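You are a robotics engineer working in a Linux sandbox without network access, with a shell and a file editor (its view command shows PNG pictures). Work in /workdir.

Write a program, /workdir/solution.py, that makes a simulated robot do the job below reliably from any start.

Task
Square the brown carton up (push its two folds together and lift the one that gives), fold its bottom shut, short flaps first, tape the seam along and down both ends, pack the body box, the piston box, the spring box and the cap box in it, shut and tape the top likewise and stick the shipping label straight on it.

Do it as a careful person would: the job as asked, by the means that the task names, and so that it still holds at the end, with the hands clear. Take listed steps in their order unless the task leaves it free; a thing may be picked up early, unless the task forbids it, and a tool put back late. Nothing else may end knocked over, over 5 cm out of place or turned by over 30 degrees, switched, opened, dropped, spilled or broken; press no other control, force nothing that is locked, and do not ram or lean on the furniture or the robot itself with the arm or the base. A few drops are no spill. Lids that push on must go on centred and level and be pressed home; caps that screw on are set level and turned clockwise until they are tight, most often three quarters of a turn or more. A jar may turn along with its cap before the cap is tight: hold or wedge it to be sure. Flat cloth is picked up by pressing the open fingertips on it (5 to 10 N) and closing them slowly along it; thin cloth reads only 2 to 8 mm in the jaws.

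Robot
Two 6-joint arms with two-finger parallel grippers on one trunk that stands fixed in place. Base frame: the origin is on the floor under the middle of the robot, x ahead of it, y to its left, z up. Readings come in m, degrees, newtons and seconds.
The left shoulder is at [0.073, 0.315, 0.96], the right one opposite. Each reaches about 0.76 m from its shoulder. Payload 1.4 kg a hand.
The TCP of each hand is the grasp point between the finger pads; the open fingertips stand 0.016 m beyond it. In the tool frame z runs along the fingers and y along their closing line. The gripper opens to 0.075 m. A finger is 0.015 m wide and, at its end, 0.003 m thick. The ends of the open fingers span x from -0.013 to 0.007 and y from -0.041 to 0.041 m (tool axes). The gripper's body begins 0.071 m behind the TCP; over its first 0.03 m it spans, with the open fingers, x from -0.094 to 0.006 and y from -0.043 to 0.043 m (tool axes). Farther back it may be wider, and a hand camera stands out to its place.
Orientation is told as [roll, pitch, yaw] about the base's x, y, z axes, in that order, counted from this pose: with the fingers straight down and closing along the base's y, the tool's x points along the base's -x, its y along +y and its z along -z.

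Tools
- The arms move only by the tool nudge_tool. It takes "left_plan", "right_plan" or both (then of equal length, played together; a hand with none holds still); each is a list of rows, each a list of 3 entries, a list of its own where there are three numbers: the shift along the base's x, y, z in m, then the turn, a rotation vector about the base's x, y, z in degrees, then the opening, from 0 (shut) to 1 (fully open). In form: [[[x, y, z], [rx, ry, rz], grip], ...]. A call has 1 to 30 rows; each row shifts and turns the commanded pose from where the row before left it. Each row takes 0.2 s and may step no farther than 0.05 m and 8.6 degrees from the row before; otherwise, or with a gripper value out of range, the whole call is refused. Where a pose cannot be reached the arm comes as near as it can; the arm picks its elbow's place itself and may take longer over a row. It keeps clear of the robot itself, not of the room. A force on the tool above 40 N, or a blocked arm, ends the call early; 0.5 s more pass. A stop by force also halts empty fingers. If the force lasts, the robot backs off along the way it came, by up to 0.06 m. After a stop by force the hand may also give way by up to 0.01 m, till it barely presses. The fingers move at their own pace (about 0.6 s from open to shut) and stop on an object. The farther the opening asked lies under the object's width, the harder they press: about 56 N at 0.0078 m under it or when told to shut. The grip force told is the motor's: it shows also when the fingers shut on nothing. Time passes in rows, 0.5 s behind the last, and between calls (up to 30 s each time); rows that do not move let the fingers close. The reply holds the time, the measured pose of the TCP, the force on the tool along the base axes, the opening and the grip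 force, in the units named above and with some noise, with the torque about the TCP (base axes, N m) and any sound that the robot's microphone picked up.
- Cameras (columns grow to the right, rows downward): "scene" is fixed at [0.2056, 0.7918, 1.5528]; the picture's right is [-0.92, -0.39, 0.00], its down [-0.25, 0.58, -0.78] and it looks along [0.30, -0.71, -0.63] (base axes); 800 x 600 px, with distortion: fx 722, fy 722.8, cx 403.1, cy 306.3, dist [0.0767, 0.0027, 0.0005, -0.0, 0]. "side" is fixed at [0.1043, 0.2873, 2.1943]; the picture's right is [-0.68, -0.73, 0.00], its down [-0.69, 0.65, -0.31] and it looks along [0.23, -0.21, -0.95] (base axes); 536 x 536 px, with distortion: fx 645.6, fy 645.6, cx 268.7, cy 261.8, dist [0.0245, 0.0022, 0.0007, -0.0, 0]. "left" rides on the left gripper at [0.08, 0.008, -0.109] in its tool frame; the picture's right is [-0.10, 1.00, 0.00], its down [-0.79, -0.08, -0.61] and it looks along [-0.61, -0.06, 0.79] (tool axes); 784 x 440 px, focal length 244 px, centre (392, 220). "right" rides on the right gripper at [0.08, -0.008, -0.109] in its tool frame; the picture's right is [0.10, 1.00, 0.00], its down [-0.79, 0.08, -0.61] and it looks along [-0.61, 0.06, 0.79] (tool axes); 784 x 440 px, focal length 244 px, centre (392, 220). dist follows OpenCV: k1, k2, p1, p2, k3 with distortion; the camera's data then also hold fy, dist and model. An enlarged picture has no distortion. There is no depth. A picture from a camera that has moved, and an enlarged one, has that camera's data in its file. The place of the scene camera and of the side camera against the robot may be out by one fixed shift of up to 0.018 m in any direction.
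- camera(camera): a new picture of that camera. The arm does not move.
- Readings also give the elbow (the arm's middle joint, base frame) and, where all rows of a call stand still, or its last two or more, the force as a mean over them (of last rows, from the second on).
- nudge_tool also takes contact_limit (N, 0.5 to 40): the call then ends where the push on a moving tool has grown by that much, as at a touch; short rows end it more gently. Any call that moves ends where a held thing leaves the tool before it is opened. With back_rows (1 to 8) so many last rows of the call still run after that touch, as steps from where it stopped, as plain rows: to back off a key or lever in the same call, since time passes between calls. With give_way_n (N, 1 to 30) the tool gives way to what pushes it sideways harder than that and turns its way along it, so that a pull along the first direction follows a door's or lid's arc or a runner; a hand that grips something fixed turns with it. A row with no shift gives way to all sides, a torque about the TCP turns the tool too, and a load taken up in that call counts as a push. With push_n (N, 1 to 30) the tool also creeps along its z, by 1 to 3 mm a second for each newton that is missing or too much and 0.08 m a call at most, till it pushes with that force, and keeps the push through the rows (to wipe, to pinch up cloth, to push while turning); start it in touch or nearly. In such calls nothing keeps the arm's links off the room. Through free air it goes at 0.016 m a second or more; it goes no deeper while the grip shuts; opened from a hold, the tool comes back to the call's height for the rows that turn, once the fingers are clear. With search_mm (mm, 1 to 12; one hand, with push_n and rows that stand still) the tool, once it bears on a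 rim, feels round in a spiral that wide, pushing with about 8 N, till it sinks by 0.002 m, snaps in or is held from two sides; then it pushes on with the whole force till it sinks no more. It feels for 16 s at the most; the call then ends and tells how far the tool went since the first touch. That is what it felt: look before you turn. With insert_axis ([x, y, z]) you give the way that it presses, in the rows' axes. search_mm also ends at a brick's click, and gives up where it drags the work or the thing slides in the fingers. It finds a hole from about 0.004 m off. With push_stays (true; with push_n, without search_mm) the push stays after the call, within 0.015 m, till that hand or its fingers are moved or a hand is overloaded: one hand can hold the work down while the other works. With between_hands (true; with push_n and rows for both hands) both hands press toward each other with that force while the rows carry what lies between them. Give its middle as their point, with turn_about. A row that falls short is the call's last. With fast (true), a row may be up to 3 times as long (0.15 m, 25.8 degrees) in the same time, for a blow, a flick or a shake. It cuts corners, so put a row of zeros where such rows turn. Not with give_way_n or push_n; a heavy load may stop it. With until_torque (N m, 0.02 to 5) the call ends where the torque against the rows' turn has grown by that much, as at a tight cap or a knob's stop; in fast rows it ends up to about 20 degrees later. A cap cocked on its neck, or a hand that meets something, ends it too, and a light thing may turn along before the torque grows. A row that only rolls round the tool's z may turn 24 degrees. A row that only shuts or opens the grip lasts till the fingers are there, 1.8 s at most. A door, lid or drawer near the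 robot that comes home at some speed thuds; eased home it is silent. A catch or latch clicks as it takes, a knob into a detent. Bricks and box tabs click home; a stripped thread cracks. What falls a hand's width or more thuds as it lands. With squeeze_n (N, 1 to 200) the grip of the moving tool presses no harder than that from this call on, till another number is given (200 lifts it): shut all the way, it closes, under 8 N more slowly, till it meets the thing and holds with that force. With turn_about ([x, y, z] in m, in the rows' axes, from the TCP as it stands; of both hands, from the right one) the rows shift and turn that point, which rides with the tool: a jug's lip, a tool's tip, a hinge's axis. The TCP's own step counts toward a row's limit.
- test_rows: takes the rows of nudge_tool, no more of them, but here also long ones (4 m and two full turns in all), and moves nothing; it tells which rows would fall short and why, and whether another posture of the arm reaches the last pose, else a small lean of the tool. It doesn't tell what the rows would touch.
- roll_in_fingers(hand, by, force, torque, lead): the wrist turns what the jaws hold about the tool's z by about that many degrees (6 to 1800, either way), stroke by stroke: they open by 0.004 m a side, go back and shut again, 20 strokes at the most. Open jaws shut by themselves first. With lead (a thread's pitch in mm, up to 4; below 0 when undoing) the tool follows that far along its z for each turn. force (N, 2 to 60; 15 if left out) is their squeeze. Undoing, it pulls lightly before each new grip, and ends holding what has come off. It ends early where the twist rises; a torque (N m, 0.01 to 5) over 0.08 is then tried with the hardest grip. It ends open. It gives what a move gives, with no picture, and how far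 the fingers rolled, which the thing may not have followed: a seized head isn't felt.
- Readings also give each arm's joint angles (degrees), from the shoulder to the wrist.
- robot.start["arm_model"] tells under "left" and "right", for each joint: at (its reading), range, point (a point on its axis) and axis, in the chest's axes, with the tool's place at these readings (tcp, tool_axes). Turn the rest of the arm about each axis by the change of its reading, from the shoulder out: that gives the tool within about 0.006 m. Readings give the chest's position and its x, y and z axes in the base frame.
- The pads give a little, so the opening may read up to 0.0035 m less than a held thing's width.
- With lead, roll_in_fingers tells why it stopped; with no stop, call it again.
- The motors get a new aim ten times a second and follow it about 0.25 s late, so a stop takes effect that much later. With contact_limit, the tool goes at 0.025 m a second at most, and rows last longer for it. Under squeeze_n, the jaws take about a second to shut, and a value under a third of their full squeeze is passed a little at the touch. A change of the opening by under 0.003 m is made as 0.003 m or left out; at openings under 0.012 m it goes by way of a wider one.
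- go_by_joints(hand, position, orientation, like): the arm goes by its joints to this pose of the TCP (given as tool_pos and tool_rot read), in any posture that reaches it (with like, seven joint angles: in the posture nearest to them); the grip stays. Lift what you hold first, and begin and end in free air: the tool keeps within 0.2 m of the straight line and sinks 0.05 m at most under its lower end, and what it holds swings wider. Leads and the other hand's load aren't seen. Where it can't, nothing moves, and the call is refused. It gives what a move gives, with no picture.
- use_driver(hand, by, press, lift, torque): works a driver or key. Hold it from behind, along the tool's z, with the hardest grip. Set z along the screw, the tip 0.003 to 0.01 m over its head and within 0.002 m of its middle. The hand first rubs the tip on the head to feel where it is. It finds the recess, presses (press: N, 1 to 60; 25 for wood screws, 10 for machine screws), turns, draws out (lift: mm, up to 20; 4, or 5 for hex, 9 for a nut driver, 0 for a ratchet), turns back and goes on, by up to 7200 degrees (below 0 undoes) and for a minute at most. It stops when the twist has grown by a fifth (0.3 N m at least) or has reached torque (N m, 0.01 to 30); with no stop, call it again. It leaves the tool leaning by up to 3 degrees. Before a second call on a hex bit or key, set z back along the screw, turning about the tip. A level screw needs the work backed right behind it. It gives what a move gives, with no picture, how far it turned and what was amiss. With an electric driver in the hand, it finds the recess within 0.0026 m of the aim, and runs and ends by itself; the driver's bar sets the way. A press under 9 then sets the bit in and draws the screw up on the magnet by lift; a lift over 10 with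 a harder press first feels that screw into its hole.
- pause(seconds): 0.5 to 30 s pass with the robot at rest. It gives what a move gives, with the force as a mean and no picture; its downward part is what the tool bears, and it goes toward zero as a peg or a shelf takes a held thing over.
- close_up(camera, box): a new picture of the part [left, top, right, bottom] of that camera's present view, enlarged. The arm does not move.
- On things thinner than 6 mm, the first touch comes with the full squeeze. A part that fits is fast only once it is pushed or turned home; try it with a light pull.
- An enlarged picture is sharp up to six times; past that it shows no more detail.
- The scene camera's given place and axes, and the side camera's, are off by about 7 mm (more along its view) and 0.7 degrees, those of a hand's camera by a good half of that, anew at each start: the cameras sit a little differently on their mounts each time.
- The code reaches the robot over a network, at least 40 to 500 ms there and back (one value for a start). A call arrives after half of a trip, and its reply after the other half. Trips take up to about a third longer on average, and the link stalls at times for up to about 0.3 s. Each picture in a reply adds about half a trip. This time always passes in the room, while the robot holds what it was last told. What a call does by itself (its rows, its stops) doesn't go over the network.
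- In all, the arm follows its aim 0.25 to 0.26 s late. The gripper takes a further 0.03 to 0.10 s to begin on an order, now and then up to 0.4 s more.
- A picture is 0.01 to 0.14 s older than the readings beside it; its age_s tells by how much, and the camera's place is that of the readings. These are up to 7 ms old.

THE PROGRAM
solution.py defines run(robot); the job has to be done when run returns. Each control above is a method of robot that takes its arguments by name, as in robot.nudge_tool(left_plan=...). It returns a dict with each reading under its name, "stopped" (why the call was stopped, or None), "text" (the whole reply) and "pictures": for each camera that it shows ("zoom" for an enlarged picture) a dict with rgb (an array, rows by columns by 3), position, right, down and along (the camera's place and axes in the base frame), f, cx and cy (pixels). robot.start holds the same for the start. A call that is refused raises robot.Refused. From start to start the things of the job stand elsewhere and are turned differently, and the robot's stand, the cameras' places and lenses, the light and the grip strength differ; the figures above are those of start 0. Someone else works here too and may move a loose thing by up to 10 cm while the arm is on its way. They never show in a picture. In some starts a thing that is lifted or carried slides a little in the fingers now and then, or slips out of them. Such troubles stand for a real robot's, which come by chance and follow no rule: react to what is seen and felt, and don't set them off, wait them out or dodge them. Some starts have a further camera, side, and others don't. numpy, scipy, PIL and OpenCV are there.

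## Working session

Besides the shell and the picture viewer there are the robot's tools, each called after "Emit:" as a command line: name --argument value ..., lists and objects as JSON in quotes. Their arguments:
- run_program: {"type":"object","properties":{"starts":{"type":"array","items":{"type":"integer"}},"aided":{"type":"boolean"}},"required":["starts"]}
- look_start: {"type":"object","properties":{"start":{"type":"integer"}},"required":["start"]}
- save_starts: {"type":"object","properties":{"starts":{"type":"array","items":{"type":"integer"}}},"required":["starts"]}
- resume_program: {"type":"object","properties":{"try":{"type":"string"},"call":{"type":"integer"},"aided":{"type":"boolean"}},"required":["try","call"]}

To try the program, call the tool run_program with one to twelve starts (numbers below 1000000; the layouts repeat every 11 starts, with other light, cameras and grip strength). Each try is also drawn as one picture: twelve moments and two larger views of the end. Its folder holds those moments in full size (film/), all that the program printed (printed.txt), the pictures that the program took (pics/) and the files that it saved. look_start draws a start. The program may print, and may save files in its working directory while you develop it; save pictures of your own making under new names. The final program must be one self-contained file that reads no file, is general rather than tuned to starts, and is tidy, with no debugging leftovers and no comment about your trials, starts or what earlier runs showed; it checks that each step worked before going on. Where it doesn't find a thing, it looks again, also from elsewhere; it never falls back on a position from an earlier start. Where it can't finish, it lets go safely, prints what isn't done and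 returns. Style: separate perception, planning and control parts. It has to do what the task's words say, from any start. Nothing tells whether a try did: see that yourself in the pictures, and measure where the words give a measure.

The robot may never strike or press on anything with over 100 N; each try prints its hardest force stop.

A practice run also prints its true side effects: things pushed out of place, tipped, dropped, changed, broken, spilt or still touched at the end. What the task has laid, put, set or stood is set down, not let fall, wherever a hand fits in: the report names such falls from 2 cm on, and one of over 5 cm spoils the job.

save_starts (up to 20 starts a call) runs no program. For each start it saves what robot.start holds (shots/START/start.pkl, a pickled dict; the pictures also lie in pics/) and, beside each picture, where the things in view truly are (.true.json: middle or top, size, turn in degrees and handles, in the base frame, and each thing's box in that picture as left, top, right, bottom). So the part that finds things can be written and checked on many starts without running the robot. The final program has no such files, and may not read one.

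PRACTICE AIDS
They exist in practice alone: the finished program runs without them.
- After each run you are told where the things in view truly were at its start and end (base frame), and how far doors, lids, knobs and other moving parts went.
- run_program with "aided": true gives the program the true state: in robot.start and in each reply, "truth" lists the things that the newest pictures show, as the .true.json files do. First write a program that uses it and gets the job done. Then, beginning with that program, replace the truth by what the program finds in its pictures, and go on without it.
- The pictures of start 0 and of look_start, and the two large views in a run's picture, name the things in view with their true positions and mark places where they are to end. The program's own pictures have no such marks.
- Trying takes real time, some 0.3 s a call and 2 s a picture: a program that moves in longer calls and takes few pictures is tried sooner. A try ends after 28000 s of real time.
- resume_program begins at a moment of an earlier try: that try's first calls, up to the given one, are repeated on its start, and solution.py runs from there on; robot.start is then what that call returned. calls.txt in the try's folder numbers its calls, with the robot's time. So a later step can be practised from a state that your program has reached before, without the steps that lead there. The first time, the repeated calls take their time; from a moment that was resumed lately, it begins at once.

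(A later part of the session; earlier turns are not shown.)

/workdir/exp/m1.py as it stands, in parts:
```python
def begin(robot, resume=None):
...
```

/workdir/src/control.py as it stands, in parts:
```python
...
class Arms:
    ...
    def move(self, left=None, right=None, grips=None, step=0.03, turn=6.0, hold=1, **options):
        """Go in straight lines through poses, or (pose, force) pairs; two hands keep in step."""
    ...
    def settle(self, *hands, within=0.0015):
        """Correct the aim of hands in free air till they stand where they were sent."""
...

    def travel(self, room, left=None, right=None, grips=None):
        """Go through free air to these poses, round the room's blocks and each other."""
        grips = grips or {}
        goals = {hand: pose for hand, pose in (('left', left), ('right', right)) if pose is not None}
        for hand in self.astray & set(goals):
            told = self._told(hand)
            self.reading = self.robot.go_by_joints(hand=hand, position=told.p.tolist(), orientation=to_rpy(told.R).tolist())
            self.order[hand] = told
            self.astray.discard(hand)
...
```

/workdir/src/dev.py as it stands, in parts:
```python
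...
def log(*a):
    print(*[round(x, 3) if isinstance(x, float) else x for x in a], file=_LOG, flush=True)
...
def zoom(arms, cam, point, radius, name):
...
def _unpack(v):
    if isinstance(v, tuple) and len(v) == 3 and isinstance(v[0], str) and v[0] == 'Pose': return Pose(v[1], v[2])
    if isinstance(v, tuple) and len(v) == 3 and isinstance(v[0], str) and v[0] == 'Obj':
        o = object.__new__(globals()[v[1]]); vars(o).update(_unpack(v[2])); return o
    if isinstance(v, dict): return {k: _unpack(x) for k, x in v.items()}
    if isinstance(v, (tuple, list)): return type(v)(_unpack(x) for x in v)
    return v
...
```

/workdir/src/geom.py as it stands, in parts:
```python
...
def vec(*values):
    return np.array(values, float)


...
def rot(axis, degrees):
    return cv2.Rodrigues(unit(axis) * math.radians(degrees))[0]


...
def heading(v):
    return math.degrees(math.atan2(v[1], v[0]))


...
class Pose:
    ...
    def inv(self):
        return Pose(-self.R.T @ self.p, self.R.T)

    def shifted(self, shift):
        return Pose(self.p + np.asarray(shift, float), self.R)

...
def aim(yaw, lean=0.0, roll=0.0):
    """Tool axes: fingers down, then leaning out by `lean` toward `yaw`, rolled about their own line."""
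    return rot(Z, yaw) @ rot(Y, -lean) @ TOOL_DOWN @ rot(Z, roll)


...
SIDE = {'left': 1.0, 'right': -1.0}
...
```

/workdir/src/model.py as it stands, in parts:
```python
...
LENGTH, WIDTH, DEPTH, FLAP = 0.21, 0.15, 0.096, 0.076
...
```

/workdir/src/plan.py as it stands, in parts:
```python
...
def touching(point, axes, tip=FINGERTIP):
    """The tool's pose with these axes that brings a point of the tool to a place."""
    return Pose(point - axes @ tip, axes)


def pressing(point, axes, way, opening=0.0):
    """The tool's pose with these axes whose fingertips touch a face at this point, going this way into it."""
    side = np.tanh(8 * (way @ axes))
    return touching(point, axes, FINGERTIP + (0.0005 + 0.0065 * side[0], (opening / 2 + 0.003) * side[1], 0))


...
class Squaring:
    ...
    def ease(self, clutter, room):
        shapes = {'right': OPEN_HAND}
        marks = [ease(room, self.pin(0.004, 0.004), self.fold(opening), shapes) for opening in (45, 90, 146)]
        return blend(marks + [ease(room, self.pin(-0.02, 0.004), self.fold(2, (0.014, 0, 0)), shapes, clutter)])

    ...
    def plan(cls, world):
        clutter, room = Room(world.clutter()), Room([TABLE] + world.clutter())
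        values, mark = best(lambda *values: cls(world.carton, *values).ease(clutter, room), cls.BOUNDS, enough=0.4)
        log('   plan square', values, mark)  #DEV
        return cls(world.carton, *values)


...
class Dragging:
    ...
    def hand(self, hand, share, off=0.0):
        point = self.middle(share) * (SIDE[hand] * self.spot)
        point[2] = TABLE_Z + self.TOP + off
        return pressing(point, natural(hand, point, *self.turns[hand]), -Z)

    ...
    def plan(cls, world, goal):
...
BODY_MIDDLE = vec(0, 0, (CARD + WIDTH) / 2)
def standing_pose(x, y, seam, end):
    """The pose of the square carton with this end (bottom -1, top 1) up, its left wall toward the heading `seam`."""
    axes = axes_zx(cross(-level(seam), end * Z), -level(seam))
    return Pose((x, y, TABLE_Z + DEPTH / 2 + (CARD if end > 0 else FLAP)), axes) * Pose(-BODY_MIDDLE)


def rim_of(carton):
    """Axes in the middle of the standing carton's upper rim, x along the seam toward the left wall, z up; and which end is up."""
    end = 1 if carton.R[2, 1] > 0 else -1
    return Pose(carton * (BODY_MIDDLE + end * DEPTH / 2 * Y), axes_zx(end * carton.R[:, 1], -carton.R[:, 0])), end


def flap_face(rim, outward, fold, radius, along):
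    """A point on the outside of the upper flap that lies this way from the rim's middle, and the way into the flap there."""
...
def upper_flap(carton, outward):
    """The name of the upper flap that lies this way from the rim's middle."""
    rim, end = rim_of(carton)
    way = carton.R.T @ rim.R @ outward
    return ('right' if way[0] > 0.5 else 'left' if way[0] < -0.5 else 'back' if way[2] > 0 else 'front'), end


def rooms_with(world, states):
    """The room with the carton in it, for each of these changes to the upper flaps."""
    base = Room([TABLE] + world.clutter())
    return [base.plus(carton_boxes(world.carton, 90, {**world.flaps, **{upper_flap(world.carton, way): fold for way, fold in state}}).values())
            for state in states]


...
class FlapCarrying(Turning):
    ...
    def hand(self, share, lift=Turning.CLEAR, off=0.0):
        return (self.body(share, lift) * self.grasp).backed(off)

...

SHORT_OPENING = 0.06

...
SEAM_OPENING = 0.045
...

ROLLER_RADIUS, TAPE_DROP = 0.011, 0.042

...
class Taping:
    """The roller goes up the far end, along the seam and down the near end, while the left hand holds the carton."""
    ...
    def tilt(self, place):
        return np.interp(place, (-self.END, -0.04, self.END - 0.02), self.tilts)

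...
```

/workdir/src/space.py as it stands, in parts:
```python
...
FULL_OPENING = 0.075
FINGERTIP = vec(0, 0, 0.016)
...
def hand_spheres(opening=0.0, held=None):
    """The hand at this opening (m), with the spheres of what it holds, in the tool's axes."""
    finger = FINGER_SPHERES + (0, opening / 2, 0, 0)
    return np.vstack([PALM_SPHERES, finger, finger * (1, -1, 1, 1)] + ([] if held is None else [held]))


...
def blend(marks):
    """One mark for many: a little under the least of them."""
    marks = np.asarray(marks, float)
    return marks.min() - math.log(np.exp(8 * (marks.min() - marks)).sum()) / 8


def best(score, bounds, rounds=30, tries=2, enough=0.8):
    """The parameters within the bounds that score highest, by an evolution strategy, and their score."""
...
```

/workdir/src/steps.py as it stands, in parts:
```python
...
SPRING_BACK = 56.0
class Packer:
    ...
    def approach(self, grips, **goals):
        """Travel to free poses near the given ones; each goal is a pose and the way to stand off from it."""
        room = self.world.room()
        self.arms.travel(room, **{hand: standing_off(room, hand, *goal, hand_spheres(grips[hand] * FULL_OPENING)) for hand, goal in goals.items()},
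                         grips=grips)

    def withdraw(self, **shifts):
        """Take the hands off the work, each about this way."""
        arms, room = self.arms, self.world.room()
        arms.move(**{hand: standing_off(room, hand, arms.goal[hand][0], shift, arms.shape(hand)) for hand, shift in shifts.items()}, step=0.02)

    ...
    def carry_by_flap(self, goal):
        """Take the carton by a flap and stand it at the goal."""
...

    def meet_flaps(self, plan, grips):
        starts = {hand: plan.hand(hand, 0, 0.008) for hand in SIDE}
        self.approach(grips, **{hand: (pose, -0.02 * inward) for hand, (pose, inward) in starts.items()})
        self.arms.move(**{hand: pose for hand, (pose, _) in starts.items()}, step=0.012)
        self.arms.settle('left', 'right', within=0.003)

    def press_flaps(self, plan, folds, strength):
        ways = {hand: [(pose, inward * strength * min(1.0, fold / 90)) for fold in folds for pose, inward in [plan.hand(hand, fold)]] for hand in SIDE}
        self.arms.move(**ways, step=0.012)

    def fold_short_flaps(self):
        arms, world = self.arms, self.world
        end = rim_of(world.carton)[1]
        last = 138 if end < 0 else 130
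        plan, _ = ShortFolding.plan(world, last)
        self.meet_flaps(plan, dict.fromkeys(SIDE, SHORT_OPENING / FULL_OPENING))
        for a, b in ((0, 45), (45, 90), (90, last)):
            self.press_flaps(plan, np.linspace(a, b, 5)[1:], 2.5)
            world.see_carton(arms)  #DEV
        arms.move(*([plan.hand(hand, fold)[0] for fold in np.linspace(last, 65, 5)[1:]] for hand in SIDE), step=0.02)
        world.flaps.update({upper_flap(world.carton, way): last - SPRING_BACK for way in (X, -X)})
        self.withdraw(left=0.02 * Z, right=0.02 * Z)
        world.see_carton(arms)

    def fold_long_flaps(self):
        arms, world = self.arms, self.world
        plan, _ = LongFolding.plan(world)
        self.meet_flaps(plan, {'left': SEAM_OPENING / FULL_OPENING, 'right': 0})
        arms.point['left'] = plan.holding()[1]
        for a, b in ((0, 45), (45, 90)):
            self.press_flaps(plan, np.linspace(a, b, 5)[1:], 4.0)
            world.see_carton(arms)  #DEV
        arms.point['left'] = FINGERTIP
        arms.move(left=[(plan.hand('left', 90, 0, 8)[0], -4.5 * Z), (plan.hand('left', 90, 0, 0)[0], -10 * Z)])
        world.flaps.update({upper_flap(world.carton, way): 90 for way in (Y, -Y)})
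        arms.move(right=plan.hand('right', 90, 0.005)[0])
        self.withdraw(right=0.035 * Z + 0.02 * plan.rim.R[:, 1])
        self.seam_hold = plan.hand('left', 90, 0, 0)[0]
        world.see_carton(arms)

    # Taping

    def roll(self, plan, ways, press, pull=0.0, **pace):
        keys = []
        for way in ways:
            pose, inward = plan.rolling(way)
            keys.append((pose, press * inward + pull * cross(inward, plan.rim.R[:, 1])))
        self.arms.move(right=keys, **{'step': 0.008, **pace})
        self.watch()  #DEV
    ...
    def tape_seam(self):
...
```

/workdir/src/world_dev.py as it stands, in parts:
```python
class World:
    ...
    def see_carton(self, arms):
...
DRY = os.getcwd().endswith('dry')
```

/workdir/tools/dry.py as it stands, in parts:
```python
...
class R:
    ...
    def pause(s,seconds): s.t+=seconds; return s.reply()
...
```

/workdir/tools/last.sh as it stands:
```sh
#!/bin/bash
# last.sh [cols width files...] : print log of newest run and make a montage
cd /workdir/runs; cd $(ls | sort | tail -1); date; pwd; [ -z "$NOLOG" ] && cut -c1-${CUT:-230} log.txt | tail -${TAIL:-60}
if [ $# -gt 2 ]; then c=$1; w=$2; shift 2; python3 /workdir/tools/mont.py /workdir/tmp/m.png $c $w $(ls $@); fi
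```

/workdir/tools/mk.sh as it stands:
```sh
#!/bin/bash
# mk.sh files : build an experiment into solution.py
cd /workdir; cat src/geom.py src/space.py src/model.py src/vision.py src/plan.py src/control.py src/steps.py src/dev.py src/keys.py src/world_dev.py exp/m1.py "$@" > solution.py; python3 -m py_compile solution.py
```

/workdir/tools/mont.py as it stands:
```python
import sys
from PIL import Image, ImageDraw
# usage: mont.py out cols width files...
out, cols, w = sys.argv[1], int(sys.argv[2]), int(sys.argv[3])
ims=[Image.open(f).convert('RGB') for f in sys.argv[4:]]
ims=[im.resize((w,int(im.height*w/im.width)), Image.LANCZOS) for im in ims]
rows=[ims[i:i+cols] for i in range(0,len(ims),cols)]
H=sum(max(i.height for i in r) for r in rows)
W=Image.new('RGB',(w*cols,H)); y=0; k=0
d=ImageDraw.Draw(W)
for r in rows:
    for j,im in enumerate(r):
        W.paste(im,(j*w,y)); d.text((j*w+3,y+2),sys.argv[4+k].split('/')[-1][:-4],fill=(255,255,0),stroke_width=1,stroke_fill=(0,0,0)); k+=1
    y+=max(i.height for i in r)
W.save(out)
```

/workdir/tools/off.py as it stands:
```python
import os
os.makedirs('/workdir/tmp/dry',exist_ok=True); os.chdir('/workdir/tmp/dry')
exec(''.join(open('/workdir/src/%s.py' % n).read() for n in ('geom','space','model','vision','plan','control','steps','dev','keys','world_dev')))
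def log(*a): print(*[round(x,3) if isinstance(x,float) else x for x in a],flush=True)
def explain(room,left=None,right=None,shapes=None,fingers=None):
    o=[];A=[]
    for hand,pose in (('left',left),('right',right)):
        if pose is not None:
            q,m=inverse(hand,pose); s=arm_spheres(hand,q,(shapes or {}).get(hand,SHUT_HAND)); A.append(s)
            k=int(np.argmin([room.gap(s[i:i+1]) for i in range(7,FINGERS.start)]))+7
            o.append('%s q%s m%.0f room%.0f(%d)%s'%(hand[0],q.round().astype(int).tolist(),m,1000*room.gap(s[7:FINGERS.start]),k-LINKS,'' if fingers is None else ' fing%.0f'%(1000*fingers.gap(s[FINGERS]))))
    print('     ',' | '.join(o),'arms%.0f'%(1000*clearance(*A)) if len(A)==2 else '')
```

```bash
cd /workdir && TAIL=120 CUT=170 tools/last.sh 3 500 'z*.png'
```

```text
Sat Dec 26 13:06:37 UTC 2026
/workdir/runs/027_start5
   plan flap carry [ -0.003 -17.356   0.029  -0.041   0.049   0.025  20.952] [(('left', 'back', -1), -0.77), (('left', 'left', -1), -0.48)]
64 carry_by t160 L 465 271 841 e -1 -0 -2/0 0 -0 F -0 -0 0 w41 | R 300 -360 1032 e -0 -0 2/-0 -1 0 F 2 1 0 w75
65 carry_by t162 L 515 259 826 e -2 1 -1/-0 -0 0 F -1 0 1 w41
66 settle t163 L 515 257 823 e -1 -0 -4/0 1 -0 F -1 1 -1 w41
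67 settle t163 L 515 257 825 e -1 -0 -2/0 1 -0 F 0 0 -2 w41
68 settle t164 L 517 257 829 e 1 -0 2/0 -0 0 F 0 1 -1 w41
69 set_grip t166 L 518 257 829 e 1 -0 2/0 -1 0 F 0 -1 0 w3
   flap grip 0.003
   !! margin 71 left 1.4 [26. 27. 72. 81. 73. 94.]
71 carry_by t174 L 375 42 1000 e -1 -1 -0/0 0 -0 F -2 0 -1 w3
   carton [ 0.439 -0.071  0.879] x [ 0.92 -0.37 -0.1 ] y [-0.08  0.05 -1.  ] open 89 lb=-5 n 10 fit 0.0006
73 carry_by t175 L 372 42 974 e -3 -1 5/-0 0 -0 F 1 0 2 w3
   !! body 73 carry_by_flap left -0.007
   carton [ 0.441 -0.073  0.864] x [ 0.93 -0.36  0.  ] y [ 0.  0. -1.] open 89 ft=2 n 10 fit 0.0008
75 set_grip t177 L 372 42 974 e -4 -1 5/-0 0 -0 F 1 0 1 w42
76 carry_by t179 L 379 56 1018 e -2 -1 0/-0 -0 0 F -0 1 -0 w42
   carton [ 0.442 -0.073  0.864] x [ 0.93 -0.36  0.  ] y [ 0. -0. -1.] open 89 ft=2 n 10 fit 0.0006
== checkpoint up call 77
   plan flap carry [ -0.    -36.894   0.031   0.006   0.006   0.016   1.527] [(('right', 'right', 1), 1.04), (('left', 'front', 1), 1.08)]
78 carry_by t187 L 399 -57 1011 e -3 1 -3/0 0 0 F -1 1 -1 w42 | R 300 -361 1028 e -0 -1 -2/0 1 0 F -1 -0 0 w75
79 carry_by t189 L 430 -70 968 e -2 -1 -2/0 0 0 F -0 0 0 w42
80 settle t190 L 433 -69 970 e 0 0 0/-0 -0 0 F -2 1 -0 w42
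81 set_grip t191 L 433 -70 970 e 1 -0 0/-0 0 -0 F -1 1 1 w3
   flap grip 0.003
82 carry_by t195 L 383 30 999 e 0 0 -1/-0 0 -0 F -1 0 -2 w3
   carton [0.383 0.024 0.894] x [-0.   -1.   -0.01] y [-0.04  0.01 -1.  ] open 88 fb=-2 n 11 fit 0.0008
84 carry_by t197 L 383 31 970 e -0 1 1/-0 0 -0 F -1 -0 1 w3
   carton [0.384 0.025 0.865] x [-0.   -1.   -0.01] y [-0.    0.01 -1.  ] open 88  n 10 fit 0.0008
86 set_grip t199 L 383 31 970 e -0 1 1/-0 0 -0 F 0 1 -0 w42
87 carry_by t200 L 383 60 1010 e 0 0 1/-0 -0 0 F 1 -1 -1 w42
   carton [0.384 0.025 0.864] x [-0. -1. -0.] y [ 0.  0. -1.] open 87  n 10 fit 0.0005
== checkpoint turned call 88
   plan short [65.   40.58 64.83 39.68] 0.386
89 approach t208 L 459 180 967 e -2 1 -2/0 0 -0 F -1 -1 0 w60 | R 459 -131 966 e -1 -3 -4/-0 0 0 F -1 0 -1 w60
90 meet_fla t209 L 460 160 967 e -1 0 -2/-0 0 0 F 2 -0 0 w60 | R 459 -111 966 e -2 -2 -3/-0 0 0 F 2 0 -0 w60
91 settle t210 R 461 -110 970 e 0 -1 0/-0 -0 0 F -0 0 -1 w60
  F 2.0 aim 12.0
92 run t211 L 459 141 967 e -2 2 -2/-0 0 0 F 2 3 1 w60 | R 460 -90 970 e -1 -1 0/0 1 -0 F 1 -3 0 w60
   carton [0.385 0.026 0.864] x [ 0.03 -1.   -0.  ] y [ 0.  0. -1.] open 87 lb=8 rb=8 n 10 fit 0.0006
  F 2.0 aim 19.5
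94 run t212 L 461 136 966 e -0 6 -3/1 0 1 F 2 3 1 w60 | R 460 -85 968 e -0 -5 -1/-0 0 -1 F -2 -3 1 w60
   carton [0.385 0.026 0.864] x [ 0.03 -1.   -0.  ] y [-0.  0. -1.] open 87 lb=12 rb=13 n 10 fit 0.0004
  F 2.0 aim 24.5
96 run t214 L 460 133 964 e -1 9 -6/1 0 1 F 1 5 1 w60 | R 462 -80 965 e 1 -5 -4/-1 1 -1 F -1 -5 1 w60
   carton [0.386 0.026 0.864] x [ 0.03 -1.   -0.  ] y [-0.  0. -1.] open 86 lb=15 rb=19 n 10 fit 0.0005
  F 4.0 aim 27.1
100 run t215 L 458 126 964 e -3 5 -5/1 1 0 F -0 6 1 w60 | R 460 -73 965 e -0 -2 -4/-0 1 -1 F -1 -4 2 w60
   carton [0.385 0.026 0.864] x [ 0.04 -1.    0.  ] y [-0. -0. -1.] open 86 lb=22 rb=25 n 10 fit 0.0006
  F 4.0 aim 33.6
102 run t216 L 459 119 964 e -2 7 -7/2 1 1 F 0 6 0 w60 | R 461 -67 962 e 0 -4 -8/-1 1 -1 F -0 -4 2 w60
   carton [0.386 0.024 0.864] x [ 0.04 -1.   -0.  ] y [ 0.  0. -1.] open 86 lb=28 rb=32 n 10 fit 0.0009
  F 4.0 aim 39.5
104 run t217 L 458 114 961 e -3 9 -9/2 1 1 F -1 5 0 w60 | R 461 -62 959 e 0 -7 -11/-2 1 -1 F -2 -5 -0 w60
   carton [0.386 0.025 0.864] x [ 0.04 -1.   -0.  ] y [ 0.  0. -1.] open 86 lb=33 rb=39 n 10 fit 0.0007
  F 4.0 aim 45.3
106 run t218 L 458 111 959 e -3 11 -9/3 1 1 F 0 5 2 w60 | R 461 -58 956 e 0 -8 -11/-2 1 -1 F -1 -5 1 w60
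   carton [0.386 0.025 0.864] x [ 0.04 -1.   -0.  ] y [ 0.  0. -1.] open 86 lb=39 rb=44 n 10 fit 0.0012
  F 4.0 aim 50.8
109 run t220 L 458 107 955 e -3 12 -8/3 1 1 F -0 5 2 w60 | R 461 -55 954 e 0 -9 -10/-2 1 -2 F -1 -4 1 w60
   carton [0.386 0.025 0.864] x [ 0.04 -1.    0.  ] y [ 0. -0. -1.] open 86 lb=44 rb=49 n 10 fit 0.0012
  F 4.0 aim 56.5
111 run t221 L 458 102 950 e -3 11 -9/3 2 1 F -1 5 4 w60 | R 461 -51 949 e 0 -10 -10/-2 1 -2 F -1 -4 3 w60
   carton [0.386 0.025 0.864] x [ 0.04 -1.   -0.  ] y [ 0.  0. -1.] open 86 lb=54 rb=56 n 10 fit 0.0008
  F 4.0 aim 66.0
113 run t222 L 458 98 945 e -3 12 -7/2 1 1 F 2 5 7 w60 | R 461 -47 943 e 0 -11 -8/-2 1 -2 F -0 -5 2 w60
   carton [0.386 0.024 0.864] x [ 0.04 -1.    0.  ] y [ 0. -0. -1.] open 86 kb=-2 fb=-2 lb=64 rb=64 n 10 fit 0.0013
  F 4.0 aim 75.8
115 run t223 L 458 95 940 e -2 14 -2/2 1 2 F -1 5 6 w60 | R 461 -44 937 e 0 -13 -5/-2 1 -2 F -1 -6 4 w60
   carton [0.386 0.024 0.864] x [ 0.03 -1.    0.  ] y [ 0. -0. -1.] open 87 kb=-2 fb=-2 lb=71 rb=72 n 10 fit 0.0017
  F 4.0 aim 83.2
118 run t225 L 460 92 931 e -1 14 -4/2 1 2 F -1 2 5 w60 | R 461 -40 927 e 1 -11 -8/-2 1 -2 F 0 -3 4 w60
   carton [0.387 0.024 0.864] x [ 0.03 -1.   -0.  ] y [-0.  0. -1.] open 87 lb=85 rb=85 n 10 fit 0.0018
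  F 4.0 aim 96.7
120 run t226 L 458 79 913 e -3 2 -8/1 1 0 F -1 -1 2 w60 | R 459 -30 915 e -2 -3 -6/-1 1 -1 F 0 -0 4 w60
   carton [0.387 0.024 0.864] x [ 0.03 -1.    0.  ] y [-0. -0. -1.] open 87 lb=105 rb=97 n 10 fit 0.0019
  F 4.0 aim 109.0
122 run t227 L 460 82 901 e -1 3 -8/1 0 0 F 1 -1 3 w60 | R 460 -32 902 e -1 -4 -7/-1 1 -1 F 0 1 3 w60
   carton [0.387 0.024 0.864] x [ 0.03 -1.    0.  ] y [-0. -0. -1.] open 87 lb=118 rb=110 n 10 fit 0.0028
  F 4.0 aim 121.8
124 run t228 L 460 87 889 e -1 4 -7/1 0 0 F -0 -3 2 w60 | R 459 -38 888 e -1 -6 -8/-1 1 -1 F 1 2 3 w60
   carton [0.387 0.024 0.864] x [ 0.03 -1.    0.  ] y [-0. -0. -1.] open 87 lb=130 rb=124 n 10 fit 0.0028
  F 4.0 aim 135.6
127 run t230 L 460 93 880 e -1 4 -6/1 0 -0 F 0 -2 4 w60 | R 458 -47 875 e -3 -7 -10/-2 1 -1 F -1 2 1 w60
   carton [0.387 0.024 0.864] x [ 0.03 -1.    0.  ] y [-0. -0. -1.] open 87 lb=141 rb=138 n 10 fit 0.0038
   carton [0.387 0.024 0.864] x [ 0.03 -1.    0.  ] y [-0. -0. -1.] open 87 lb=141 rb=138 n 10 fit 0.0035
[-0.5 -1.6  4.7] [-0.4  0.9  0.9]
131 run t245 L 458 118 969 e -3 1 -2/0 0 0 F 0 0 -1 w60 | R 459 -67 968 e -1 0 -2/-0 0 0 F 0 1 -0 w60
   carton [0.387 0.024 0.864] x [ 0.03 -1.    0.  ] y [ 0. -0. -1.] open 87 lb=85 rb=84 n 10 fit 0.0018
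133 withdraw t247 L 459 118 998 e -2 1 -2/0 -0 -0 F -1 -0 -2 w60 | R 458 -68 998 e -3 -0 -2/0 0 -0 F 0 -0 -0 w60
   carton [0.387 0.024 0.864] x [ 0.03 -1.    0.  ] y [ 0. -0. -1.] open 87 lb=85 rb=84 n 10 fit 0.0018
== checkpoint short call 135
```

```bash
cd /workdir
python3 - <<'E'
s=open('/workdir/src/steps.py').read()
s=s.replace("inward * strength * min(1.0, fold / 90))","inward * strength * min(1.0, 0.2 + fold / 35))")
s=s.replace('''        for a, b in ((0, 45), (45, 90)):
            self.press_flaps(plan, np.linspace(a, b, 5)[1:], 4.0)''','''        for a, b in ((0, 20), (20, 40), (40, 65), (65, 90)):
            self.press_flaps(plan, np.linspace(a, b, 4)[1:], 7.0)''')
s=s.replace("(plan.hand('left', 90, 0, 8)[0], -4.5 * Z), (plan.hand('left', 90, 0, 0)[0], -10 * Z)","(plan.hand('left', 90, 0, 8)[0], -8 * Z), (plan.hand('left', 90, 0, 0)[0], -14 * Z)")
s=s.replace("self.press_flaps(plan, np.linspace(a, b, 5)[1:], 2.5)","self.press_flaps(plan, np.linspace(a, b, 5)[1:], 5.0)")
open('/workdir/src/steps.py','w').write(s)
E
cat > exp/a2.py <<'E'
def run(robot):
    P, arms, world, cp = begin(robot, ('027_start5', 'short'))
    try:
        P.carry_by_flap(standing_pose(0.47, 0.0, 158, -1)); cp('placed')
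        P.fold_long_flaps(); cp('long')
        zoom(arms, 'scene', world.carton * BODY_MIDDLE, 0.2, 'long')
        assert DRY or min(world.flaps[w, -1] for w in ('front', 'back')) > 75
        P.tape_seam(); cp('taped')
    except (Failed, AssertionError) as e:
        log('!! FAILED', e)
E
tools/mk.sh exp/a2.py && python3 tools/dry.py 5; grep plan tmp/dry/log.txt
```

```text
   !! body 158 press_flaps right -0.002
   !! body 160 press_flaps right -0.015
start 5 calls 81 t 85
   plan flap carry [  0.002 -35.323   0.029   0.001  -0.001   0.016  -0.135] [(('left', 'front', -1), -2.94), (('left', 'front', 1), 1.09)]
   plan long [ 0.07 49.85 60.   -0.03 34.01 31.47 21.7  28.84 31.94 24.  ] 0.592
   plan tape [ 10.75  17.28  55.42   0.07  80.   -43.01 -70.97] 0.339
```

Emit:
resume_program --try "027_start5" --call 135 --aided true

```text
start 5: the program ran to its end; ended at 292 s after 29 calls; force stops 0; side effects: carton back bottom is still touched; picture: runs/028_start5/film.png
truly, at the start (base frame, m): brown carton middle [0.545, 0.173, 0.742], turned -88.0 degrees; body box middle [0.437, 0.437, 0.762], turned -88.0 degrees; brown carton inside top [0.503, 0.172, 0.818], turned -88.0 degrees; piston box middle [0.437, 0.349, 0.762], turned -93.0 degrees; spring box middle [0.559, 0.437, 0.762], turned -91.0 degrees; cap box middle [0.559, 0.349, 0.762], turned -87.0 degrees; shipping label middle [0.433, -0.351, 0.815], turned -106.0 degrees; brown carton back bottom flap middle [0.464, 0.021, 0.751], turned to 0.0 degrees (shut 90.0, open 0.0); brown carton right bottom flap middle [0.468, -0.009, 0.744], turned to -0.0 degrees (shut 90.0, open 0.0); brown carton front bottom flap middle [0.459, 0.171, 0.742], turned to 0.0 degrees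 (shut 90.0, open 0.0); brown carton left bottom flap middle [0.462, 0.201, 0.748], turned to 0.0 degrees (shut 90.0, open 0.0); brown carton back wall middle [0.55, 0.023, 0.751], turned to 178.0 degrees (shut 90.0, open 0.0); brown carton left wall middle [0.544, 0.203, 0.748], turned to 2.0 degrees (shut 90.0, open 0.0); red tape gun middle [0.538, -0.175, 0.769], turned -2.0 degrees; grey goods tray middle [0.498, 0.393, 0.745], turned -90.0 degrees; brown carton back top flap middle [0.636, 0.026, 0.751], turned to 0.0 degrees (shut 90.0, open 0.0)
truly, at the end (base frame, m): brown carton middle [0.548, -0.023, 0.864], turned 31.0 degrees; body box middle [0.437, 0.437, 0.762], turned -88.0 degrees; brown carton inside top [0.509, 0.043, 0.906], turned 31.0 degrees; piston box middle [0.437, 0.349, 0.762], turned -93.0 degrees; spring box middle [0.559, 0.437, 0.762], turned -91.0 degrees; cap box middle [0.559, 0.349, 0.762], turned -87.0 degrees; shipping label middle [0.433, -0.351, 0.815], turned -106.0 degrees; brown carton front bottom flap middle [0.548, -0.022, 0.95], turned to 0.9 degrees (shut 90.0, open 0.0); brown carton left wall middle [0.42, -0.01, 0.864], turned to 87.5 degrees (shut 90.0, open 0.0); brown carton left bottom flap middle [0.453, 0.008, 0.912], turned to 84.7 degrees (shut 90.0, open 0.0); brown carton back wall middle [0.475, 0.112, 0.864], turned to 92.5 degrees (shut 90.0, open 0.0); brown carton back bottom flap middle [0.476, 0.111, 0.95], turned to 1.5 degrees (shut 90.0, open 0.0); brown carton left top flap middle [0.42, -0.01, 0.782], turned to -0.0 degrees (shut 90.0, open 0.0); brown carton back top flap middle [0.475, 0.112, 0.778], turned to 0.6 degrees (shut 90.0, open 0.0); brown carton right bottom flap middle [0.57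, 0.081, 0.913], turned to 83.3 degrees (shut 90.0, open 0.0); brown carton front top flap middle [0.549, -0.023, 0.778], turned to -1.0 degrees (shut 90.0, open 0.0)
truly, parts that move: brown carton back bottom flap turns from 90 (shut) to 0 (open) degrees: 0 at the start, -5.7 to 4 on the way, 1.5 at the end; brown carton right bottom flap turns from 90 (shut) to 0 (open) degrees: -0 at the start, -0 to 138.4 on the way, 83.3 at the end; brown carton front bottom flap turns from 90 (shut) to 0 (open) degrees: 0 at the start, -2.3 to 5.2 on the way, 0.9 at the end; brown carton left bottom flap turns from 90 (shut) to 0 (open) degrees: 0 at the start, -4.9 to 140.7 on the way, 84.7 at the end; brown carton back wall turns from 90 (shut) to 0 (open) degrees: 178 at the start, 88.8 to 178 on the way, 92.5 at the end; brown carton left wall turns from 90 (shut) to 0 (open) degrees: 2 at the start, 2 to 91.2 on the way, 87.5 at the end; brown carton back top flap turns from 90 (shut) to 0 (open) degrees: 0 at the start, 0 to 1.4 on the way, 0.6 at the end; brown carton right wall turns from 90 (shut) to 0 (open) degrees: 87.7 at the start, 86.1 to 88.6 on the way, 87.5 at the end
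```

```bash
cd /workdir && TAIL=120 CUT=170 tools/last.sh 4 450 long.png 'z*.png'
```

```text
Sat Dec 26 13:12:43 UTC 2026
/workdir/runs/028_start5
   plan flap carry [  0.002 -35.323   0.029   0.001  -0.001   0.016  -0.135] [(('left', 'front', -1), -2.94), (('left', 'front', 1), 1.09)]
136 carry_by t259 L 380 62 1016 e -3 -1 -0/-0 1 -0 F 1 -1 -0 w42 | R 300 -361 1030 e -0 -1 0/-0 -1 -0 F 2 0 0 w60
137 carry_by t260 L 384 33 969 e -2 2 -3/0 0 -0 F 0 -0 1 w42
138 settle t261 L 383 33 968 e -3 2 -4/0 1 0 F -0 0 -0 w42
139 settle t262 L 384 32 971 e -1 0 -1/0 1 0 F -2 1 -0 w42
140 set_grip t263 L 383 31 971 e -2 0 -1/0 1 0 F -1 0 0 w3
   flap grip 0.003
141 carry_by t267 L 434 -70 1003 e 0 -0 0/-1 -0 0 F -1 2 -2 w3
   carton [ 0.449 -0.072  0.894] x [ 0.93 -0.38  0.02] y [ 0.01 -0.01 -1.  ] open 87 fb=-2 lb=85 rb=84 n 10 fit 0.0015
143 carry_by t269 L 433 -70 974 e -1 -0 2/-0 0 0 F 1 -2 2 w3
   carton [ 0.447 -0.07   0.864] x [ 0.93 -0.37  0.  ] y [ 0. -0. -1.] open 87 fb=-2 lb=85 rb=83 n 10 fit 0.0014
145 set_grip t270 L 433 -70 973 e -1 -0 2/-0 -0 0 F 2 -2 1 w42
146 carry_by t272 L 408 -60 1014 e 1 0 1/-0 -0 -0 F 0 0 -1 w42
   carton [ 0.447 -0.07   0.864] x [ 0.93 -0.37  0.  ] y [ 0. -0. -1.] open 87 lb=85 rb=83 n 10 fit 0.0018
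== checkpoint placed call 147
   plan long [ 0.07 50.51 44.35 -0.03 32.42 29.74 16.55 31.59 30.74 18.56] 0.59
148 approach t279 L 435 119 999 e -1 1 1/-0 -0 -0 F 1 -2 1 w45 | R 456 -125 968 e -2 -2 -4/-0 0 0 F -2 1 0 w0
149 meet_fla t280 L 430 104 988 e -1 1 1/-0 -0 -0 F 0 1 1 w45 | R 463 -107 969 e -2 -3 -3/-0 1 0 F -2 -0 -0 w0
150 settle t281 R 467 -104 971 e 2 1 -0/0 -0 -0 F -1 0 -1 w0
151 press_fl t282 L 402 67 980 e -19 -12 -5/-2 3 -3 F 0 1 1 w45 | R 483 -76 969 e 8 5 -1/1 -2 -0 F -1 -2 0 w0
   carton [ 0.511 -0.063  0.864] x [ 0.99  0.14 -0.  ] y [-0.  0. -1.] open 88 kb=3 fb=4 lb=85 rb=83 n 10 fit 0.0016
153 press_fl t284 L 389 60 957 e -25 -3 -21/0 7 -3 F 0 5 3 w45 | R 497 -68 954 e 15 -4 -9/-1 -3 -1 F -2 -5 2 w0
   carton [ 0.523 -0.051  0.864] x [ 0.95  0.31 -0.  ] y [-0. -0. -1.] open 88 kb=4 fb=5 lb=85 rb=84 n 10 fit 0.0017
155 press_fl t286 L 383 54 932 e -25 9 -31/3 7 -1 F -1 3 5 w45 | R 511 -63 933 e 17 -18 -20/-4 -2 -2 F 2 -4 2 w0
   carton [ 0.532 -0.045  0.864] x [ 0.92  0.38 -0.  ] y [-0.  0. -1.] open 88 kb=-2 fb=2 lb=85 rb=83 n 10 fit 0.0014
157 press_fl t287 L 380 56 906 e -25 18 -36/5 8 1 F -4 3 8 w45 | R 512 -60 922 e 13 -21 -10/-5 -2 -3 F -0 -5 8 w0
   carton [ 0.534 -0.041  0.864] x [0.92 0.39 0.  ] y [ 0.  0. -1.] open 88 kb=-6 lb=85 rb=83 n 10 fit 0.0012
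159 fold_lon t288 L 380 56 899 e -21 25 -32/-9 13 2 F -1 1 -0 w45
   !! STOP 159 stopped in row 3 (left hand): the held thing left the tool; the commanded pose is now the measured one ['stopped in row 3 (left hand): the held thing left 
   !! body 159 fold_long_flaps left -0.003
160 fold_lon t290 R 524 -51 952 e 24 -12 16/-0 -5 -3 F -1 0 -1 w0
161 withdraw t291 R 518 -66 1001 e 26 -9 30/1 -7 -2 F -1 1 -1 w0
   carton [ 0.548 -0.023  0.864] x [ 0.86  0.51 -0.  ] y [-0.  0. -1.] open 88 lb=85 rb=83 n 10 fit 0.0017
== checkpoint long call 162
!! FAILED ls: cannot access 'z*.png': No such file or directory
```

View /workdir/tmp/m.png

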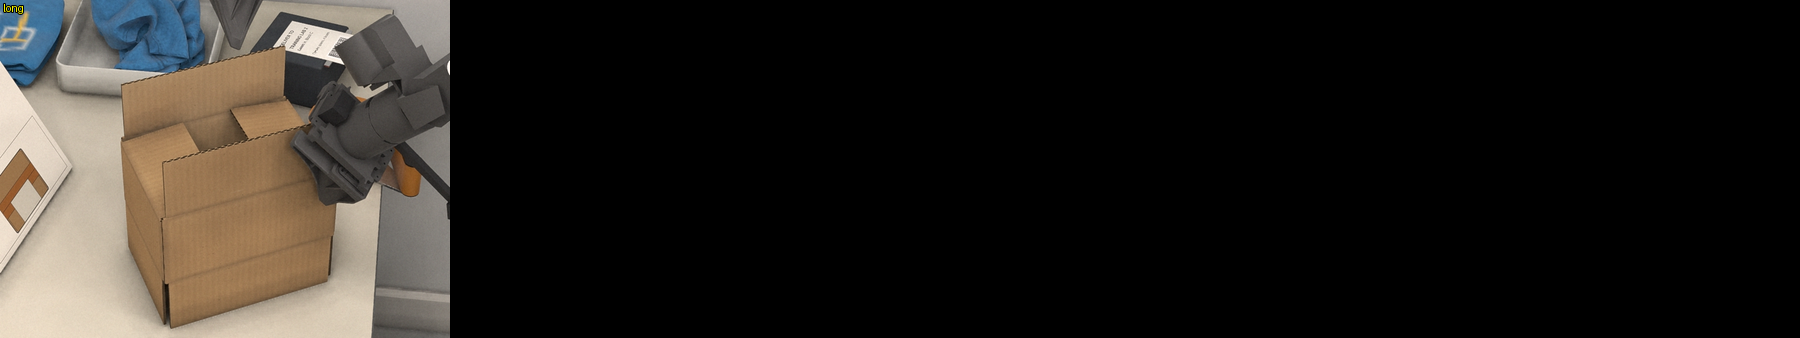

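```bash
cd /workdir
python3 - <<'E'
s=open('/workdir/src/plan.py').read()
s=s.replace('''    side = np.tanh(8 * (way @ axes))
    return touching(point, axes, FINGERTIP + (0.0005 + 0.0065 * side[0], (opening / 2 + 0.003) * side[1], 0))''','''    local = way @ axes
    corner = vec(0.0005 + 0.0065 * math.tanh(8 * local[0]), 0.003 * math.tanh(8 * local[1]), 0)
    return touching(point - abs(local[1]) * opening / 2 * way, axes, FINGERTIP + corner)''')
a=s.index('SHORT_OPENING = 0.06'); b=s.index('ROLLER_RADIUS, TAPE_DROP')
s=s[:a]+'''FOLD_OPENING, SEAM_OPENING = 0.06, 0.045
FOLD_HAND, SEAM_HAND = hand_spheres(FOLD_OPENING), hand_spheres(SEAM_OPENING)


class Folding:
    """Each hand pushes one of two opposite flaps in. The pushes cancel, and the spread fingertips keep the walls square."""

    BOUNDS = 2 * [(15, 68), (5, 58), (-25, 25)]

    def __init__(self, world, last, *values):
        self.rim, self.last = rim_of(world.carton)[0], last
        self.leans = {'left': values[:3], 'right': values[3:6]}
        self.along = 0.0

    def way(self, hand):
        """The way from the rim's middle to this hand's flap."""
        return self.AXIS * SIDE[hand] * np.sign(self.rim.R[1] @ self.AXIS)

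    def hand(self, hand, fold, off=0.0):
        """The hand so far off the flap at this fold, and the way into the flap."""
        first, last, sideways = self.leans[hand]
        point, inward = flap_face(self.rim, self.way(hand), fold, self.RADIUS, self.along)
        axes = rot(self.way(hand), sideways) @ aim(heading(-self.way(hand)), np.interp(fold, (0, self.last), (first, last)))
        return pressing(point - off * inward, self.rim.R @ axes, inward, FOLD_OPENING), inward

    def marks(self, rooms):
        shapes = dict.fromkeys(SIDE, FOLD_HAND)
        return [ease(room, *(self.hand(hand, fold)[0] for hand in SIDE), shapes) for fold, room in rooms.items()]

    @classmethod
    def plan(cls, world, last):
        folds = np.linspace(0, last, 4)
        rooms = dict(zip(folds, rooms_with(world, [[(cls.AXIS, fold), (-cls.AXIS, fold)] for fold in folds])))

        def score(*values):
            plan = cls(world, last, *values)
            return blend(plan.marks(rooms) + [1.2]) - 0.012 * (abs(values[2]) + abs(values[5]))

        values, mark = best(score, cls.BOUNDS, 24, 2, 0.1)
        log('   plan fold', values.round(2), mark)  #DEV
        return cls(world, last, *values), mark


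class ShortFolding(Folding):
    AXIS, RADIUS = X, 0.06


class LongFolding(Folding):
    """Once both flaps are down, the left hand takes its flap anew, open across the seam, and ends with a finger on each."""

    AXIS, RADIUS = Y, 0.05
    BOUNDS = Folding.BOUNDS + [(-0.04, 0.0), (0.05, 0.08), (15, 50)]
    TILT = 25.0

    def __init__(self, world, last, *values):
        super().__init__(world, last, *values)
        self.near = -np.sign(self.rim.R[0, 0])
        self.along, self.place, self.lean = self.near * values[6], self.near * values[7], values[8]

    def seam_hand(self, fold, off=0.0, tilt=TILT):
        """The left hand across the seam, its finger on its own flap lower than the other by this tilt."""
        way = self.way('left')
        point, inward = flap_face(self.rim, way, fold, (WIDTH - SEAM_OPENING) / 2, self.place)
        axes = self.rim.R @ rot(X, -way[1] * tilt) @ aim(heading(-self.near * X), self.lean)
        return pressing(point - off * inward, axes, inward).shifted(-SEAM_OPENING / 2 * axes[:, 1]), inward

    def marks(self, rooms):
        shapes, room, anchor = {'left': SEAM_HAND, 'right': FOLD_HAND}, rooms[self.last], self.hand('right', self.last)[0]
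        stages = (25, 0.01, self.TILT), (90, 0, self.TILT), (90, 0, 0)
        return super().marks(rooms) + [ease(room, self.seam_hand(*stage)[0], anchor, shapes) for stage in stages]


'''+s[b:]
open('/workdir/src/plan.py','w').write(s)

s=open('/workdir/src/steps.py').read()
a=s.index('    def meet_flaps'); b=s.index('    # Taping')
s=s[:a]+'''    def fold_flaps(self, plan, strength):
        arms, world = self.arms, self.world
        starts = {hand: plan.hand(hand, 0, 0.008) for hand in SIDE}
        self.approach(dict.fromkeys(SIDE, FOLD_OPENING / FULL_OPENING), **{hand: (pose, -0.02 * inward) for hand, (pose, inward) in starts.items()})
        arms.move(**{hand: pose for hand, (pose, _) in starts.items()}, step=0.012)
        arms.settle('left', 'right', within=0.003)
        for folds in np.array_split(np.linspace(0, plan.last, 13)[1:], 4):
            arms.move(**{hand: [(pose, inward * strength * np.interp(fold, (0, 25, 80, 110), (0.3, 1, 1, 0.7)))
                                for fold in folds for pose, inward in [plan.hand(hand, fold)]] for hand in SIDE}, step=0.008)
            world.see_carton(arms)  #DEV

    def fold_short_flaps(self):
        arms, world = self.arms, self.world
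        last = 143 if rim_of(world.carton)[1] < 0 else 133
        plan, _ = ShortFolding.plan(world, last)
        self.fold_flaps(plan, 5.0)
        arms.wait(8)
        arms.move(*([plan.hand(hand, fold)[0] for fold in np.linspace(last, 65, 5)[1:]] for hand in SIDE), step=0.02)
        world.flaps.update({upper_flap(world.carton, way): last - SPRING_BACK for way in (X, -X)})
        self.withdraw(left=0.02 * Z, right=0.02 * Z)
        world.see_carton(arms)

    def fold_long_flaps(self):
        arms, world = self.arms, self.world
        plan, _ = LongFolding.plan(world, 90)
        self.fold_flaps(plan, 9.0)
        arms.wait(5)
        arms.move(left=[plan.hand('left', fold, 0.004)[0] for fold in (70, 45, 20)], step=0.015)
        world.flaps.update({upper_flap(world.carton, plan.way(hand)): fold for hand, fold in (('left', 35), ('right', 90))})
        world.see_carton(arms)
        self.withdraw(left=plan.rim.R @ (0.02 * plan.way('left') + 0.015 * Z))
        arms.travel(world.room(), left=plan.seam_hand(30, 0.02)[0], grips={'left': SEAM_OPENING / FULL_OPENING})
        arms.point['left'] = FINGERTIP + SEAM_OPENING / 2 * Y
        arms.move(left=[(pose, 8 * inward * (fold - 30) / 60) for fold in np.linspace(30, 90, 5) for pose, inward in [plan.seam_hand(fold)]], step=0.01)
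        world.see_carton(arms)  #DEV
        arms.point['left'] = FINGERTIP
        self.seam_hold = plan.seam_hand(90, 0, 0)[0]
        arms.move(left=[(plan.seam_hand(90, 0, 8)[0], -9 * Z), (self.seam_hold, -17 * Z)])
        world.flaps.update({upper_flap(world.carton, way): 90 for way in (Y, -Y)})
        arms.move(right=plan.hand('right', 90, 0.008)[0])
        self.withdraw(right=plan.rim.R @ (0.02 * plan.way('right') + 0.035 * Z))
        world.see_carton(arms)

'''+s[b:]
open('/workdir/src/steps.py','w').write(s)
s=open('/workdir/src/control.py').read()
s=s.replace('''    def travel(self''','''    def wait(self, seconds):
        self.reading = self.robot.pause(seconds=seconds)

    def travel(self''')
open('/workdir/src/control.py','w').write(s)
E
cat > tmp/p5.py <<'E'
exec(open('/workdir/tools/off.py').read())
import time
W=lambda: _unpack(pickle.load(open('/workdir/runs/028_start5/cp_placed.pkl','rb')))['state']['packer']
for seam in (158,168,180):
  for x,y in ((0.45,0.0),(0.48,0.0)):
    print('---',seam,x,y)
    P=W(); w=P.world; w.carton=standing_pose(x,y,seam,-1)
    plan,_=LongFolding.plan(w,90)
    Taping.plan(w,P.gun_in_hand.inv(),plan.seam_hand(90,0,0)[0])
    if seam==158 and x>0.46:
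      folds=(0,30,60,90); rooms = rooms_with(w, [[(Y, fold),(-Y,fold)] for fold in folds])
      for f,r in zip(folds,rooms): explain(r,*(plan.hand(h,f)[0] for h in SIDE),dict.fromkeys(SIDE,hand_spheres(0.06)))
      for st in (25, 0.01, 25), (90, 0, 25), (90, 0, 0): explain(r,plan.seam_hand(*st)[0],plan.hand('right',90)[0],{'left': SEAM_HAND, 'right': FOLD_HAND})
E
python3 tmp/p5.py
```

```text
--- 158 0.45 0.0
   plan fold [ 44.11  58.   -15.24  30.46  58.    -0.07  -0.04   0.08  49.05] -0.051
   plan tape [ 11.02  27.01  54.     0.07  78.49 -37.47 -71.26] 0.288
--- 158 0.48 0.0
   plan fold [ 43.74  58.   -20.04  23.34  58.     0.02  -0.04   0.08  49.85] -0.105
   plan tape [  7.57  29.1   60.39   0.07  77.42 -43.07 -69.6 ] 0.334
      l q[15, 52, 38, 76, 44, -99] m12 room49(1) | r q[23, 37, 56, 70, 74, -42] m18 room50(0) arms98
      l q[16, 53, 38, 75, 40, -98] m13 room69(4) | r q[22, 32, 70, 53, 66, -40] m35 room62(4) arms82
      l q[18, 51, 45, 69, 36, -96] m19 room72(1) | r q[22, 28, 82, 33, 59, -36] m55 room75(0) arms61
      l q[18, 52, 51, 63, 31, -97] m21 room47(1) | r q[20, 26, 99, 8, 51, -31] m49 room47(0) arms41
      l q[23, -2, 120, 9, 75, 20] m55 room103(0) | r q[20, 26, 99, 8, 51, -31] m49 room47(0) arms95
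      l q[32, 3, 127, -4, 82, 26] m48 room56(0) | r q[20, 26, 99, 8, 51, -31] m49 room47(0) arms74
      l q[43, 7, 120, 5, 106, 14] m55 room63(0) | r q[20, 26, 99, 8, 51, -31] m49 room47(0) arms55
--- 168 0.45 0.0
   plan fold [60.24 57.74 -5.21 65.72 58.   -0.32 -0.04  0.08 49.93] 0.07
   plan tape [  3.38  22.87  54.     0.07  80.   -38.08 -73.75] 0.312
--- 168 0.48 0.0
   plan fold [ 59.99  58.   -10.04  54.65  56.84  -0.05  -0.04   0.08  50.  ] 0.008
   plan tape [ 14.     6.64  56.89   0.07  80.   -28.92 -70.27] 0.327
--- 180 0.45 0.0
   plan fold [51.21 57.83 -0.03 67.35 57.38 -0.21 -0.04  0.08 49.74] 0.136
   plan tape [ 12.28  21.7   54.     0.07  70.91 -23.93 -61.35] -0.001
--- 180 0.48 0.0
   plan fold [64.02 57.79 -0.01 64.93 58.   -0.67 -0.04  0.08 49.7 ] 0.137
   plan tape [ 11.46  25.69  54.     0.07  80.   -37.04 -68.41] 0.174
```

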